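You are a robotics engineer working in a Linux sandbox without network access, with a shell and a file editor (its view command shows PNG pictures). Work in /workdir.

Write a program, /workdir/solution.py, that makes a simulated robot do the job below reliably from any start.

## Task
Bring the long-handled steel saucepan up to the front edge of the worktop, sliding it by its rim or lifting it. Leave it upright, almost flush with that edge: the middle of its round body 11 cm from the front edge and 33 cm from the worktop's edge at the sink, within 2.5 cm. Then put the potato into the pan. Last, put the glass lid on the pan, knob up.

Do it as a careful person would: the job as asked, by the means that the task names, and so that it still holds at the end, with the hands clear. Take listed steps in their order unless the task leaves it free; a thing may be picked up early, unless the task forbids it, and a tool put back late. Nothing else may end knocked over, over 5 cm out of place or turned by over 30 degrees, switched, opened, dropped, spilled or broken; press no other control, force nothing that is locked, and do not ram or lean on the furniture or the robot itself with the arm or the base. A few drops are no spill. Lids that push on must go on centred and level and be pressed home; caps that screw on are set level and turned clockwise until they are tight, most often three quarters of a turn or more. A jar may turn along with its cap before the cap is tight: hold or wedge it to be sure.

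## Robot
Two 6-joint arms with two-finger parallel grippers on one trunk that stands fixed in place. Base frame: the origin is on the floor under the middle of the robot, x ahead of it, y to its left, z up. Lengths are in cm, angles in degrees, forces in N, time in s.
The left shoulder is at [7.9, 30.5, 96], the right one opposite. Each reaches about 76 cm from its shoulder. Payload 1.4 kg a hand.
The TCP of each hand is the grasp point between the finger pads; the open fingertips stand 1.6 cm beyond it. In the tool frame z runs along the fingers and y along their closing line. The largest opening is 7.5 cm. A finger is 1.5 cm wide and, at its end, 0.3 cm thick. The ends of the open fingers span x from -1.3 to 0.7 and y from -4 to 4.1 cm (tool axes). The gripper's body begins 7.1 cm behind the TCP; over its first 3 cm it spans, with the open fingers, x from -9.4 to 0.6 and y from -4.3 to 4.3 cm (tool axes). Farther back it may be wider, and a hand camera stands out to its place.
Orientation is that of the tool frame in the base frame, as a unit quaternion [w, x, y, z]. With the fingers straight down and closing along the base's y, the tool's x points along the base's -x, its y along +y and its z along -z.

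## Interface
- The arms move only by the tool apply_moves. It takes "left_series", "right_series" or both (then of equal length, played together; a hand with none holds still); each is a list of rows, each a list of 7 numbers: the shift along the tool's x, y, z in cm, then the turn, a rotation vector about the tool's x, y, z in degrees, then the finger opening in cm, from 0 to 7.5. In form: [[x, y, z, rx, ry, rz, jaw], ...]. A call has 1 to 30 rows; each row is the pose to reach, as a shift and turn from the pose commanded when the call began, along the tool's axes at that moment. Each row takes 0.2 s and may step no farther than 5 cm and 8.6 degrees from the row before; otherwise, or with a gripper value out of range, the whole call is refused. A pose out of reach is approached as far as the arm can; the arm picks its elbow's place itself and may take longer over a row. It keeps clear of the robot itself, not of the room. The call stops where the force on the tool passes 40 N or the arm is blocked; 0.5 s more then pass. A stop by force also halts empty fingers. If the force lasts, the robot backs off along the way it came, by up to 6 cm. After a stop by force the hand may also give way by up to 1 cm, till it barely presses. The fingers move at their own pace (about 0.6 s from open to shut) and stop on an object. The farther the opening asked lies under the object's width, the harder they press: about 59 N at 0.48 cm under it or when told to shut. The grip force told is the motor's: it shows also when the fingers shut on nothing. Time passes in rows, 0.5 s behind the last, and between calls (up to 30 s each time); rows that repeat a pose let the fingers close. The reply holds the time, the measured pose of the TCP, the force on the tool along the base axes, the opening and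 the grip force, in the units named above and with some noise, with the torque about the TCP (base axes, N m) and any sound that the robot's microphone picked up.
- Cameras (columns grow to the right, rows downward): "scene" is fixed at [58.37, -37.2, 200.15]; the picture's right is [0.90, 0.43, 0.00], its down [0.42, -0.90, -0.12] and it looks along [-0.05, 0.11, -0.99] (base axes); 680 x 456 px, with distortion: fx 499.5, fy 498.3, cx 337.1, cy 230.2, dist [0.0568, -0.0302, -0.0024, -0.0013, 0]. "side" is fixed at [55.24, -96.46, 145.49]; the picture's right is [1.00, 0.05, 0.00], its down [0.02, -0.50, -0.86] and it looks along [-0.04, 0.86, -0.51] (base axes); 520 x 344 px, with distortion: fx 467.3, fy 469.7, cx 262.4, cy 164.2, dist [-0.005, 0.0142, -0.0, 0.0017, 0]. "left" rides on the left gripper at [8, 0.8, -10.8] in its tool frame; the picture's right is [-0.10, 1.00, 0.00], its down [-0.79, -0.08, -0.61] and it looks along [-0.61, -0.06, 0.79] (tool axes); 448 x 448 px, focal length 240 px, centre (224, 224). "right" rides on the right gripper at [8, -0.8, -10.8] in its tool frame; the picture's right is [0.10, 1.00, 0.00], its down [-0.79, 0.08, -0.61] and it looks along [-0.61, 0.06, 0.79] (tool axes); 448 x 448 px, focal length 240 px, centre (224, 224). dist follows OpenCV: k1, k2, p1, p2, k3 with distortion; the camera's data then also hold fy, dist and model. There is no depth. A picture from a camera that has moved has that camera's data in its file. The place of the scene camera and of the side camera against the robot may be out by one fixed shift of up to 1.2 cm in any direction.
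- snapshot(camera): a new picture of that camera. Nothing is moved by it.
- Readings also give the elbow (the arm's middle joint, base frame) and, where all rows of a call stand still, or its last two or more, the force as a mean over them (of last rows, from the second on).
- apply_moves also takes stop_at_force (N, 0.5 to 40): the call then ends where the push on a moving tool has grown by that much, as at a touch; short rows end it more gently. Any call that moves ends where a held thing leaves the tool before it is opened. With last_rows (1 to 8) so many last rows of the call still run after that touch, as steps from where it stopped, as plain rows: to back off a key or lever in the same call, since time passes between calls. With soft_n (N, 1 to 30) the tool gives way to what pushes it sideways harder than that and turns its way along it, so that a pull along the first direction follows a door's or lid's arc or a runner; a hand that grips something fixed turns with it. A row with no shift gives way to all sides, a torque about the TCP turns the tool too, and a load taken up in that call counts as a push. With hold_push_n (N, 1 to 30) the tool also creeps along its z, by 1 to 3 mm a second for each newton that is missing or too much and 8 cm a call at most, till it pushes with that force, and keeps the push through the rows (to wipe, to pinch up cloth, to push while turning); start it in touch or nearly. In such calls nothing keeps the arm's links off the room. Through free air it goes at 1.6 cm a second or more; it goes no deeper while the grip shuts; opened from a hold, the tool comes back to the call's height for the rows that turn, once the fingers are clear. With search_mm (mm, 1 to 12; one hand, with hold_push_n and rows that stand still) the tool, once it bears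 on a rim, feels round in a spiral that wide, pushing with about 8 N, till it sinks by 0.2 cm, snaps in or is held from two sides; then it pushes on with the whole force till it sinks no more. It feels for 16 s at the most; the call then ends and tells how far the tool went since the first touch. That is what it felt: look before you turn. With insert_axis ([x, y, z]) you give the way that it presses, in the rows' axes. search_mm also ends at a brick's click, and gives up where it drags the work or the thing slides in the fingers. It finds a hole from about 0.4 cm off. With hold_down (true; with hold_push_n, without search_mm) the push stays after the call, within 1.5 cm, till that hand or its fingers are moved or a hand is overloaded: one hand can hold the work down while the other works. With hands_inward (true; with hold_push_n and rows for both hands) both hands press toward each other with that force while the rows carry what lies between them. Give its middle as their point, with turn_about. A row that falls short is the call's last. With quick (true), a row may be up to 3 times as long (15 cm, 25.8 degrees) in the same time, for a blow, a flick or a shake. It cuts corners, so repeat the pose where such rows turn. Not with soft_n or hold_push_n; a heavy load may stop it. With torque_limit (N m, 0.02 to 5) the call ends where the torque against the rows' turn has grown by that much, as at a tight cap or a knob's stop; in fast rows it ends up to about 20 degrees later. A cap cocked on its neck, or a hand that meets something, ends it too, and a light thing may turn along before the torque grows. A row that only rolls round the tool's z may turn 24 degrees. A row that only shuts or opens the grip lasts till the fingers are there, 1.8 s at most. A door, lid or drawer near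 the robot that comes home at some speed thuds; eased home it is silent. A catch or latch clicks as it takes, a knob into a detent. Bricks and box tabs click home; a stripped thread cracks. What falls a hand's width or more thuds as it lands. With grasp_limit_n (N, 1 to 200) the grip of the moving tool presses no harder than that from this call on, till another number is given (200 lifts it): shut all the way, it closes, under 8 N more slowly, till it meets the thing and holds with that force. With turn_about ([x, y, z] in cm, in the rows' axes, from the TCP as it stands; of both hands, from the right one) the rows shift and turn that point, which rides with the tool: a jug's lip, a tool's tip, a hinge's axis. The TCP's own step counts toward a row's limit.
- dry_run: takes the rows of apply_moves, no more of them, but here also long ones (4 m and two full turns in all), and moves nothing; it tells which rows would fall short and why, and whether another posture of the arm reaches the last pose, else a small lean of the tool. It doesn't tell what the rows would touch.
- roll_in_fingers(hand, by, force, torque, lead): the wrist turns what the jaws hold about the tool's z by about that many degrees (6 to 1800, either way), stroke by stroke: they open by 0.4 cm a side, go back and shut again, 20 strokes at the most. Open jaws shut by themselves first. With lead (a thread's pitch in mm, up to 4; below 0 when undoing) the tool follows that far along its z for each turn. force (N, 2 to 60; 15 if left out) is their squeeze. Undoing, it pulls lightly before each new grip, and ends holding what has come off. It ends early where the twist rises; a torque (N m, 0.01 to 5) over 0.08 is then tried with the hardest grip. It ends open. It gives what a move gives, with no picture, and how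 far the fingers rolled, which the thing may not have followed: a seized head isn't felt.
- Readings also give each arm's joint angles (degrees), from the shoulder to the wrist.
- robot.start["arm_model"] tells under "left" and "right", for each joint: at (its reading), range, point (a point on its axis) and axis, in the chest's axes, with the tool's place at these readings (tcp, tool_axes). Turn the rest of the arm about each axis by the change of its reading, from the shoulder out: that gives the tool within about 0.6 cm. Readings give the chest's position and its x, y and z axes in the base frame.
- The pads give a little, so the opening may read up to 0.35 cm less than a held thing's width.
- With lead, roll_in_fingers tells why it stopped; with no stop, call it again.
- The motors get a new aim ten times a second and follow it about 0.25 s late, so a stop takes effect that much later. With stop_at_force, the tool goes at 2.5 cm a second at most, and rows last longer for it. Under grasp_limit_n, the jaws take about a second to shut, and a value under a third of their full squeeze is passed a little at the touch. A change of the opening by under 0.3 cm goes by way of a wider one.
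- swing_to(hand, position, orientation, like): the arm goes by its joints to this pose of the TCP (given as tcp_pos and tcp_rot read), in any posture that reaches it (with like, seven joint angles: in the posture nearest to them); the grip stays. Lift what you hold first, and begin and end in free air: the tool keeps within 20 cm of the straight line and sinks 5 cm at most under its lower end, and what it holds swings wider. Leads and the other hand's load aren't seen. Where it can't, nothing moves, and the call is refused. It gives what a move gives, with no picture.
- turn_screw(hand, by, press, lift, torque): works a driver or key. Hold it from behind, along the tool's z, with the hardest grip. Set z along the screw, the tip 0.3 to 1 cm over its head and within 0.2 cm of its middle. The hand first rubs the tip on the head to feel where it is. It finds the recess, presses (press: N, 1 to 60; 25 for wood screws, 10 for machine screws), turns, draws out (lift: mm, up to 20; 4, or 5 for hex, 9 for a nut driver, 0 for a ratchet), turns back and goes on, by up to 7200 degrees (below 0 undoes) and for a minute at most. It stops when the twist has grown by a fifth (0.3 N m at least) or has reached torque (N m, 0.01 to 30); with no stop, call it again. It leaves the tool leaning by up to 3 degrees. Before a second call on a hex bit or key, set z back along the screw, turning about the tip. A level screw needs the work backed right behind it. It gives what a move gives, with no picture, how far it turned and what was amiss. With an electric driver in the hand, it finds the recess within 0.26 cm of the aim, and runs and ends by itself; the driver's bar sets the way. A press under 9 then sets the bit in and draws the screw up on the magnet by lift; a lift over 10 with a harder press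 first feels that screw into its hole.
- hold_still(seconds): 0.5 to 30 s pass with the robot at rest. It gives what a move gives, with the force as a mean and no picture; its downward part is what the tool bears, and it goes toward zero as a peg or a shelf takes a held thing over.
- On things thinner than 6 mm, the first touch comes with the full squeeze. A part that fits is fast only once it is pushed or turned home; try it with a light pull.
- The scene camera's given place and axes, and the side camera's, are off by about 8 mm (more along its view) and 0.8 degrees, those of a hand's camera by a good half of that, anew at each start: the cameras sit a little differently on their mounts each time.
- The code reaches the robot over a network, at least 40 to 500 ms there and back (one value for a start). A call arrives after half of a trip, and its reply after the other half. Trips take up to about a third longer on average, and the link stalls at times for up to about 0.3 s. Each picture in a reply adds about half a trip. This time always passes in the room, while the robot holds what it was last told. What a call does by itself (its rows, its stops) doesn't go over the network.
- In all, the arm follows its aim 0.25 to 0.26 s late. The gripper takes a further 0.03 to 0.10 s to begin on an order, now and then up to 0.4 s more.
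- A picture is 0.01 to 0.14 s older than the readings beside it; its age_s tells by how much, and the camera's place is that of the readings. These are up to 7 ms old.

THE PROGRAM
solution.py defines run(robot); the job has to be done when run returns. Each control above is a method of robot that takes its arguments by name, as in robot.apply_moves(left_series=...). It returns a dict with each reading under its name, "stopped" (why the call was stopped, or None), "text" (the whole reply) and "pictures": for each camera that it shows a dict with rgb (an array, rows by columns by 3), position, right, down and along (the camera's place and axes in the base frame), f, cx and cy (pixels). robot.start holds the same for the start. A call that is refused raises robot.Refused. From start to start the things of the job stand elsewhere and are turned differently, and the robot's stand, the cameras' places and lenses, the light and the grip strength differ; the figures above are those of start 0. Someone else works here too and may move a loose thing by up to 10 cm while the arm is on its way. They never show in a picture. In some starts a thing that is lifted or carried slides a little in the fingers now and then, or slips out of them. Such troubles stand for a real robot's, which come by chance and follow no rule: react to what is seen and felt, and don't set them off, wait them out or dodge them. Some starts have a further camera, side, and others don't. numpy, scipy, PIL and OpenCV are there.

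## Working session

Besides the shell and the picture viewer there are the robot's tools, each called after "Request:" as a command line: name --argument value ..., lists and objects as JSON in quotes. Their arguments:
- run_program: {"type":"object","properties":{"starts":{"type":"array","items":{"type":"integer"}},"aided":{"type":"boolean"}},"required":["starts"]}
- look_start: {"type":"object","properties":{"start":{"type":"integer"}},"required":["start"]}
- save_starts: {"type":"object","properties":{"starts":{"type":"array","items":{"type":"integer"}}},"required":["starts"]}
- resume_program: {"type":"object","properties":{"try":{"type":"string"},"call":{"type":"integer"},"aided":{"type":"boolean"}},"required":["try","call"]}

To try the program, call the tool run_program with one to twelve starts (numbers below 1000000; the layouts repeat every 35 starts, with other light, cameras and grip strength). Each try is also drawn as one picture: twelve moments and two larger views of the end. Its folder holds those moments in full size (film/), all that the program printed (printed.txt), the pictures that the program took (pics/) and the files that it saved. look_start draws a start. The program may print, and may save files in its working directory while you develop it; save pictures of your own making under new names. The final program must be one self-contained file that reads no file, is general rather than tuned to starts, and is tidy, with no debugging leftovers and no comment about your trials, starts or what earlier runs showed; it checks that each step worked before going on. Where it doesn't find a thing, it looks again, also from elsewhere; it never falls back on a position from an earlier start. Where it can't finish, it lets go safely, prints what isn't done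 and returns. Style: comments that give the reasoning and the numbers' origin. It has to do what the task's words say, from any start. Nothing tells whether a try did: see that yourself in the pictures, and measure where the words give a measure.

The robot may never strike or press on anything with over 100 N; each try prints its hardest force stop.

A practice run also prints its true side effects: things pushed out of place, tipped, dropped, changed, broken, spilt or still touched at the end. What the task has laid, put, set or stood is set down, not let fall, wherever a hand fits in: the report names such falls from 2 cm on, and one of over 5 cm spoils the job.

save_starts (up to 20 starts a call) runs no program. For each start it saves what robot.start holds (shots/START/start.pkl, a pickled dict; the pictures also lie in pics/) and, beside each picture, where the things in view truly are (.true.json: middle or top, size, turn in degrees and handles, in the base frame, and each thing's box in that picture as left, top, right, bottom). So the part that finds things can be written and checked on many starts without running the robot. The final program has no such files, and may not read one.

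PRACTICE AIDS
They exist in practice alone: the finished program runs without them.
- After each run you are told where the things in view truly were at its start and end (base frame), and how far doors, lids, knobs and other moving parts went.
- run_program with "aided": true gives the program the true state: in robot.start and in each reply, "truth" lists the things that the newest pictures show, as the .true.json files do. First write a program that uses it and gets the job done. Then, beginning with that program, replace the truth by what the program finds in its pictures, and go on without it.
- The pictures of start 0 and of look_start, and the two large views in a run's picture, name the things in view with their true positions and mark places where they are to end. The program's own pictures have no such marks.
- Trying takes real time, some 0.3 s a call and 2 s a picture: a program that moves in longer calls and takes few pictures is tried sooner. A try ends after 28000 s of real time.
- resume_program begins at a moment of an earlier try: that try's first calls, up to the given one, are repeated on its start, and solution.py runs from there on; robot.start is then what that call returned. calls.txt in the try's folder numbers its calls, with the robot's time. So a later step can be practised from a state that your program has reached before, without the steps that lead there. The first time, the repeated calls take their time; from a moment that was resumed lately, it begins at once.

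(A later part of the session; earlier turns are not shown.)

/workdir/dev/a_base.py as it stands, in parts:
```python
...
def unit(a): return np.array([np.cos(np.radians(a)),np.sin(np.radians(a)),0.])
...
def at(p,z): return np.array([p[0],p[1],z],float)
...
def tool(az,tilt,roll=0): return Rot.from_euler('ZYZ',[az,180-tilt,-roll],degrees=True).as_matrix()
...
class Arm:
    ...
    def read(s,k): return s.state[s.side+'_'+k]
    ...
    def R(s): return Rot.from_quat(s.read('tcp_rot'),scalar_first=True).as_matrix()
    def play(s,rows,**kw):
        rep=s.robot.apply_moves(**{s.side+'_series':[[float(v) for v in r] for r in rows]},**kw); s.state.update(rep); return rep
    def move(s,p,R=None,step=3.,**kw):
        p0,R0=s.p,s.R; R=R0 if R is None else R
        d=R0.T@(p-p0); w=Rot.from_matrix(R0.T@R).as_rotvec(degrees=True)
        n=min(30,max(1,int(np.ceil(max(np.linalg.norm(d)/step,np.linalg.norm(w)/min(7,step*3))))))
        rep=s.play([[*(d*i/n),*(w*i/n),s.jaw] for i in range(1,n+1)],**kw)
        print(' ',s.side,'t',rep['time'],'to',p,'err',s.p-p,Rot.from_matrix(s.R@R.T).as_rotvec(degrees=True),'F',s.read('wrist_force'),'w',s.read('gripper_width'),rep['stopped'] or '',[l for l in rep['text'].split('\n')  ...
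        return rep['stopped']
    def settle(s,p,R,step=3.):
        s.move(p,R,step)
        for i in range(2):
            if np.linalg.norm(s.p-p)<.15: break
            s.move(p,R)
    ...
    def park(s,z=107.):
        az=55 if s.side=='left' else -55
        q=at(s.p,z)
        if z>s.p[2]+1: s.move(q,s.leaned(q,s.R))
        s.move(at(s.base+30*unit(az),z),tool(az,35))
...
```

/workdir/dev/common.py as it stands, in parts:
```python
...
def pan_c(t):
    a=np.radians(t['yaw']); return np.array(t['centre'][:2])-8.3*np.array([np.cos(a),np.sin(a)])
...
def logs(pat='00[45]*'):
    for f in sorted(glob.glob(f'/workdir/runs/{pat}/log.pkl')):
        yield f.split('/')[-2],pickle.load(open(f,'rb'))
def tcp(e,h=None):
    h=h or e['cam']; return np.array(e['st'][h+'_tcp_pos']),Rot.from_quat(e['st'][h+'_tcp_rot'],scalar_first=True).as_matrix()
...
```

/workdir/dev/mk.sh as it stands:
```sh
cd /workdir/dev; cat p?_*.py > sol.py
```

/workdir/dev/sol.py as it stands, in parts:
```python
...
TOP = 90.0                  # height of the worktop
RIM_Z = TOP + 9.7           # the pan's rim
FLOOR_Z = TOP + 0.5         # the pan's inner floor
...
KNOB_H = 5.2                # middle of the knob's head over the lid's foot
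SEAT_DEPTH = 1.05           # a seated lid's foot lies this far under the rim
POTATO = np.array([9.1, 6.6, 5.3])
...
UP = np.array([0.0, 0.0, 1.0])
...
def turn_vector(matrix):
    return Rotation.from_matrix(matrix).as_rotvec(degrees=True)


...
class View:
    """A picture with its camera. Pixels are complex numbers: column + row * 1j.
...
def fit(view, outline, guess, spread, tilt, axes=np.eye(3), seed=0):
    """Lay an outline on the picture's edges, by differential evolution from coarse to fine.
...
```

View /workdir/dev/o.png

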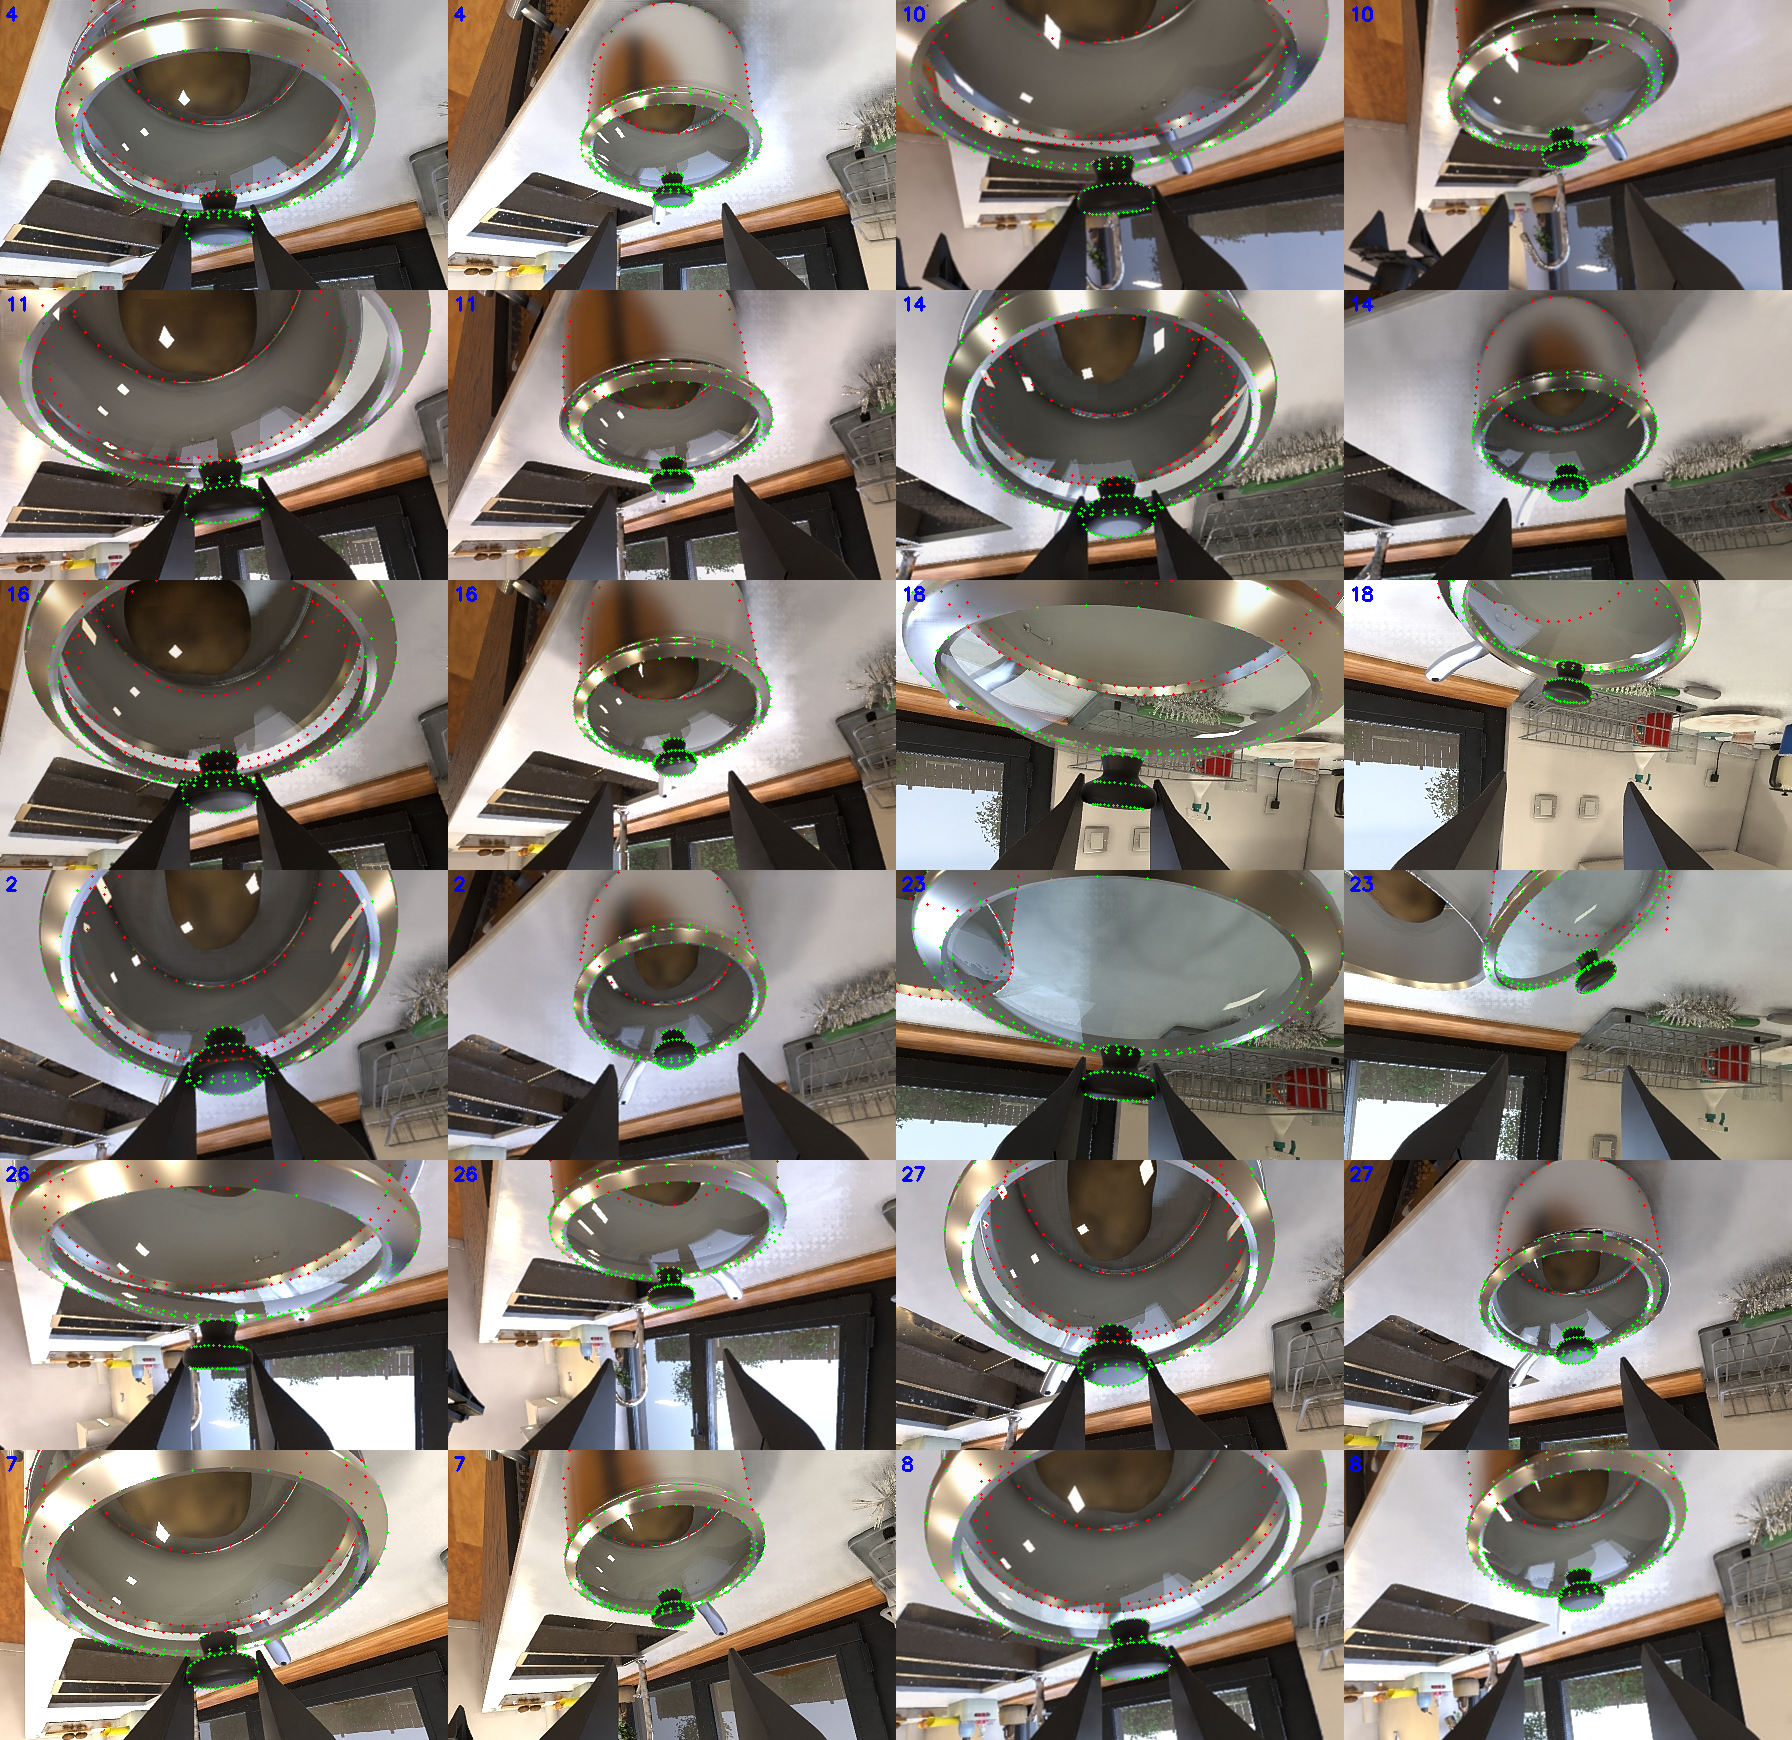

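```bash
cd /workdir/dev; sed -i 's/RIM_Z = TOP + 9.7 /RIM_Z = TOP + 9.4 /; s/SEAT_DEPTH = 1.05 /SEAT_DEPTH = 0.75 /' p0_head.py; sh mk.sh; cat > u4.py <<'E'
from common import *
from sol import *
for n,L in logs():
    if n[9:] in('31','23'): continue
    a,b=[e for e in L if e['tag']=='clear' and e['cam']=='scene'][-2:]
    va,vb=View(a['pic']),View(b['pic']); ca=np.r_[pan_c(a['T']['saucepan']),RIM_Z]; cb=np.r_[pan_c(b['T']['saucepan']),RIM_Z]
    pan=fit(va,pan_outline,ca,[1.5,1.5,0],0); l=b['T']['saucepan lid']
    lid=fit(vb,lid_outline,pan.point-SEAT_DEPTH*UP,[1,1,1.5],4); l0=fit(va,lid_outline,pan.point-SEAT_DEPTH*UP,[1,1,1.5],4)
    body=fit(vb,pan_body_outline,pan.point,[.7,.7,0],0); body0=fit(va,pan_body_outline,pan.point,[.7,.7,0],0)
    e=[e for e in L if e['tag']=='lid_left2'][-1]; v=View(e['pic'],tcp(e)[0]); h=fit(v,lid_outline,np.array(l['centre'])-2.9*UP,.7,4)
    print(n[9:],'%.2f (no lid %.2f)'%(lid.score,l0.score),lid.point+1.2*lid.axes[:,2]-pan.point,turn_vector(lid.axes),'true',np.array(l['centre'])-cb,l['tilt'],'| pan moved',(body.point-body0.point)[:2],(cb-ca)[:2],'%.2f'%body.score,(body0.point-pan.point)[:2],'| hand',turn_vector(h.axes))
E
python u4.py
```

```text
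4 0.49 (no lid 0.25) [-0.1  -0.04  1.42] [ 0.34 -0.89  0.  ] true [ 0.05 -0.06  2.2 ] 0 | pan moved [-0.18  0.23] [0. 0.] 0.37 [0.27 0.06] | hand [ 0.04 -1.72  0.  ]
10 0.40 (no lid 0.26) [-0.2  -0.63  0.98] [3.1  2.33 0.  ] true [-0.22 -1.04  2.5 ] 6 | pan moved [0.03 0.08] [0. 0.] 0.45 [0.05 0.08] | hand [-5.07  2.33  0.  ]
11 0.47 (no lid 0.31) [0.6  0.59 0.73] [ 2.13 -2.76  0.  ] true [0.37 0.43 2.4 ] 4 | pan moved [-0.23  0.16] [0. 0.] 0.57 [0.05 0.11] | hand [-0.92 -4.25  0.  ]
14 0.48 (no lid 0.32) [ 0.23 -0.7   2.08] [-0.81  0.14  0.  ] true [0.06 0.08 2.2 ] 0 | pan moved [0.93 2.57] [0. 0.] 0.26 [-0.67  0.4 ] | hand [-0.42 -0.89  0.  ]
16 0.40 (no lid 0.24) [ 0.27 -0.09  0.27] [-0.38  0.14  0.  ] true [0.15 0.03 2.2 ] 0 | pan moved [-0.21 -0.15] [0. 0.] 0.27 [-0.15  0.07] | hand [-0.04  0.01  0.  ]
18 0.39 (no lid 0.28) [0.39 0.25 0.83] [ 2.32 -1.09  0.  ] true [0.46 0.66 2.5 ] 5 | pan moved [-0.28 -0.57] [-0.23 -0.56] 0.50 [0.09 0.13] | hand [-0.73  7.63  0.  ]
2 0.46 (no lid 0.23) [-0.48  0.21  2.06] [0.28 0.4  0.  ] true [-0.08 -0.05  2.1 ] 0 | pan moved [-0.85 -0.48] [0. 0.] 0.29 [ 0.31 -0.12] | hand [-0.56  3.49  0.  ]
26 0.36 (no lid 0.26) [-0.47  0.54  1.9 ] [-1.17 -0.23  0.  ] true [-0.06  0.16  2.2 ] 0 | pan moved [ 0.   -0.24] [-0.06 -0.13] 0.30 [ 0.79 -0.64] | hand [ 1.96 -0.3   0.  ]
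27 0.38 (no lid 0.34) [ 0.24 -0.66  2.59] [-0.9   0.79  0.  ] true [-0.23 -0.71  2.5 ] 5 | pan moved [0.16 0.25] [0. 0.] 0.42 [-0.35  0.13] | hand [-1.41  5.64  0.  ]
7 0.44 (no lid 0.37) [0.16 0.02 1.14] [0.27 1.69 0.  ] true [0.1  0.03 2.1 ] 0 | pan moved [-0.07 -0.31] [0. 0.] 0.43 [0.08 0.12] | hand [-3.42  2.57  0.  ]
8 0.42 (no lid 0.30) [0.09 0.08 3.03] [-0.2   0.53  0.  ] true [-0.04  0.05  2.1 ] 0 | pan moved [-0.59  0.13] [0. 0.] 0.35 [0.12 0.32] | hand [-1.28  3.36  0.  ]
```

```bash
cd /workdir; cat > dev/e3.py <<'E'
def run(robot):
    import builtins
    st=dict(robot.start); a=Arm(robot,'left',st); pr=builtins.print; builtins.print=lambda *x:0
    a.move(at(a.p,104)); a.park(115); p,R=a.p,a.R
    for d in (50*unit(55),):
        r=a.play([[*(R.T@d*i/15),0,0,0,7.5] for i in range(1,16)]); pr(a.p-p,r['stopped'],[k for k in r if k not in robot.start],[l for l in r['text'].split('\n') if not l.startswith(('left_','right_','chest','time'))])
        r=a.play([[*(R.T@-d*.4*i/15),0,0,0,7.5] for i in range(1,16)]); pr(a.p-p,d*.6,Rot.from_matrix(a.R@R.T).as_rotvec(degrees=True))
    for q,Q in ((np.array([40,25,110.]),tool(0,30)),(np.array([65,20,112.]),tool(0,55))):
        a.settle(q,Q)
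        for f in (6,10,15):
            out=[]
            for d in (UP*4,-UP*4,unit(0)*4,-unit(0)*4):
                s=a.move(a.p+d,step=1,stop_at_force=f); out.append((int(bool(s)),round(float(a.read('wrist_force')[2]))))
            pr(f,out)
E
cat dev/a_base.py dev/e3.py > solution.py
```

```text
(no output)
```

Request:
run_program --starts '[4,23]' --aided true

```text
start 4: the program ran to its end; ended at 53 s after 34 calls; force stops 0; side effects: none; picture: runs/006_start4/film.png
truly, at the start (base frame, cm): saucepan middle [67.5, -11.0, 94.9], turned -90.0 degrees; long worktop top [47.0, 42.0, 90.0], turned -90.0 degrees; potato middle [51.5, -27.4, 92.6], turned 60.0 degrees; saucepan lid middle [50.0, 23.0, 92.9], turned -90.0 degrees; dishwasher start button middle [35.4, -23.6, 79.1], slid to -0.0 (shut 0.0, open 0.2); dishwasher program dial middle [34.5, 4.3, 79.7], turned to 0.0 degrees (shut 0.0, open 240.0); bottle brush middle [63.5, 30.0, 93.2], turned -92.0 degrees; cutlery drawer middle [53.2, 60.5, 72.7], slid to 0.0 (shut 0.0, open 46.0); dish brush middle [70.5, 27.0, 92.0], turned -86.0 degrees
truly, at the end (base frame, cm): saucepan middle [67.5, -11.0, 94.9], turned -90.0 degrees; long worktop top [47.0, 42.0, 90.0], turned -90.0 degrees; potato middle [51.5, -27.4, 92.6], turned 60.0 degrees; saucepan lid middle [50.0, 23.0, 92.9], turned -90.0 degrees; dishwasher start button middle [35.4, -23.6, 79.1], slid to -0.0 (shut 0.0, open 0.2); dish brush middle [70.5, 27.0, 92.0], turned -86.0 degrees; bottle brush middle [63.5, 30.0, 93.2], turned -92.0 degrees; dish rack middle [91.4, 31.2, 96.6], turned -90.0 degrees; mug middle [83.0, 45.0, 97.5], turned -70.0 degrees; drip tray middle [91.4, 31.2, 90.6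], turned -90.0 degrees; dishwasher program dial middle [34.5, 4.3, 79.7], turned to 0.0 degrees (shut 0.0, open 240.0)
truly, parts that move: dishwasher start button slides from 0 (shut) to 2 (open) mm: -0 at the start, -0 to -0 on the way, -0 at the end; dishwasher program dial turns from 0 (shut) to 240 (open) degrees: 0 at the start, 0 to 0 on the way, 0 at the end; cutlery drawer slides from 0 (shut) to 460 (open) mm: 0 at the start, 0 to 0 on the way, 0 at the end
[ 7.33 10.81  0.37] None ['left hand out of reach, approached as far as the arm can', "left joints allow a turn about the tool's z of"] ['left hand out of reach, approached as far as the arm can: row 4 (row 4: joint 4 at its end (1 is at the shoulder); short by 0.5 cm and 0.0 degrees)', "left joints allow a turn about the tool's z of: [120.0, -120.0]"]
[-3.68 -5.47  0.  ] [17.21 24.57  0.  ] [ 1.1  -1.02  0.38]
6 [(0, -4), (1, -2), (1, 2), (1, -3)]
10 [(0, -6), (1, 0), (1, 3), (1, -3)]
15 [(0, -4), (0, 4), (0, -3), (0, 4)]
6 [(0, -1), (1, 3), (1, 3), (1, -2)]
10 [(1, 1), (1, 4), (1, -3), (1, -3)]
15 [(0, -2), (1, -3), (1, 2), (1, -2)]

start 23: the program ran to its end; ended at 60 s after 35 calls; force stops 0; side effects: none; picture: runs/006_start23/film.png
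truly, at the start (base frame, cm): saucepan middle [68.7, -34.3, 94.9], turned -90.0 degrees; long worktop top [47.0, 22.0, 90.0], turned -90.0 degrees; potato middle [38.7, -46.9, 92.6], turned -125.0 degrees; saucepan lid middle [49.0, 5.4, 92.9], turned -3.0 degrees; dishwasher start button middle [35.4, -43.5, 79.1], slid to -0.0 (shut 0.0, open 0.2); bottle brush middle [63.5, 10.0, 93.2], turned -92.0 degrees; dishwasher program dial middle [34.5, -15.7, 79.7], turned to 0.0 degrees (shut 0.0, open 240.0); cutlery drawer middle [53.2, 40.5, 72.7], slid to 0.0 (shut 0.0, open 46.0); dishwasher power button middle [35.4, -9.9, 79.1], slid to -0.0 (shut 0.0, open 0.2)
truly, at the end (base frame, cm): saucepan middle [68.7, -34.3, 94.9], turned -90.0 degrees; long worktop top [47.0, 22.0, 90.0], turned -90.0 degrees; potato middle [38.7, -46.9, 92.6], turned -125.0 degrees; saucepan lid middle [49.0, 5.4, 92.9], turned -3.0 degrees; bottle brush middle [63.5, 10.0, 93.2], turned -92.0 degrees; dish brush middle [70.5, 7.0, 92.0], turned -86.0 degrees; mug middle [83.0, 25.0, 97.5], turned -70.0 degrees; dishwasher start button middle [35.4, -43.5, 79.1], slid to -0.0 (shut 0.0, open 0.2); dish rack middle [91.4, 11.2, 96.6], turned -90.0 degrees; used plate middle [76.0, 48.5, 91.2], turned -90.0 degrees; drip tray middle [91.4, 11.2, 90.6], turned -90.0 degrees; dishwasher program dial middle [34.5, -15.7, 79.7], turned to 0.0 degrees (shut 0.0, open 240.0); cutlery drawer middle [53.2, 40.5, 72.7], slid to 0.0 (shut 0.0, open 46.0); dishwasher power button middle [35.4, -9.9, 79.1], slid to -0.0 (shut 0.0, open 0.2)
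truly, parts that move: dishwasher start button slides from 0 (shut) to 2 (open) mm: -0 at the start, -0 to -0 on the way, -0 at the end; dishwasher program dial turns from 0 (shut) to 240 (open) degrees: 0 at the start, 0 to 0 on the way, 0 at the end; cutlery drawer slides from 0 (shut) to 460 (open) mm: 0 at the start, 0 to 0 on the way, 0 at the end; dishwasher power button slides from 0 (shut) to 2 (open) mm: -0 at the start, -0 to -0 on the way, -0 at the end
[ 7.25 10.6   0.62] None ['left hand out of reach, approached as far as the arm can', "left joints allow a turn about the tool's z of"] ['left hand out of reach, approached as far as the arm can: row 4 (row 4: joint 4 at its end (1 is at the shoulder); short by 0.9 cm and 0.0 degrees)', "left joints allow a turn about the tool's z of: [120.0, -120.0]"]
[-3.91 -5.86  0.18] [17.21 24.57  0.  ] [ 1.26 -0.77  0.32]
6 [(1, 2), (1, 2), (1, 2), (0, 3)]
10 [(0, -7), (0, 4), (0, -4), (0, 3)]
15 [(0, -6), (0, 3), (0, -4), (0, 4)]
6 [(0, -2), (1, -3), (0, -3), (1, -2)]
10 [(0, 2), (1, 3), (1, 5), (0, 5)]
15 [(1, -6), (0, 2), (1, 3), (0, 4)]
```

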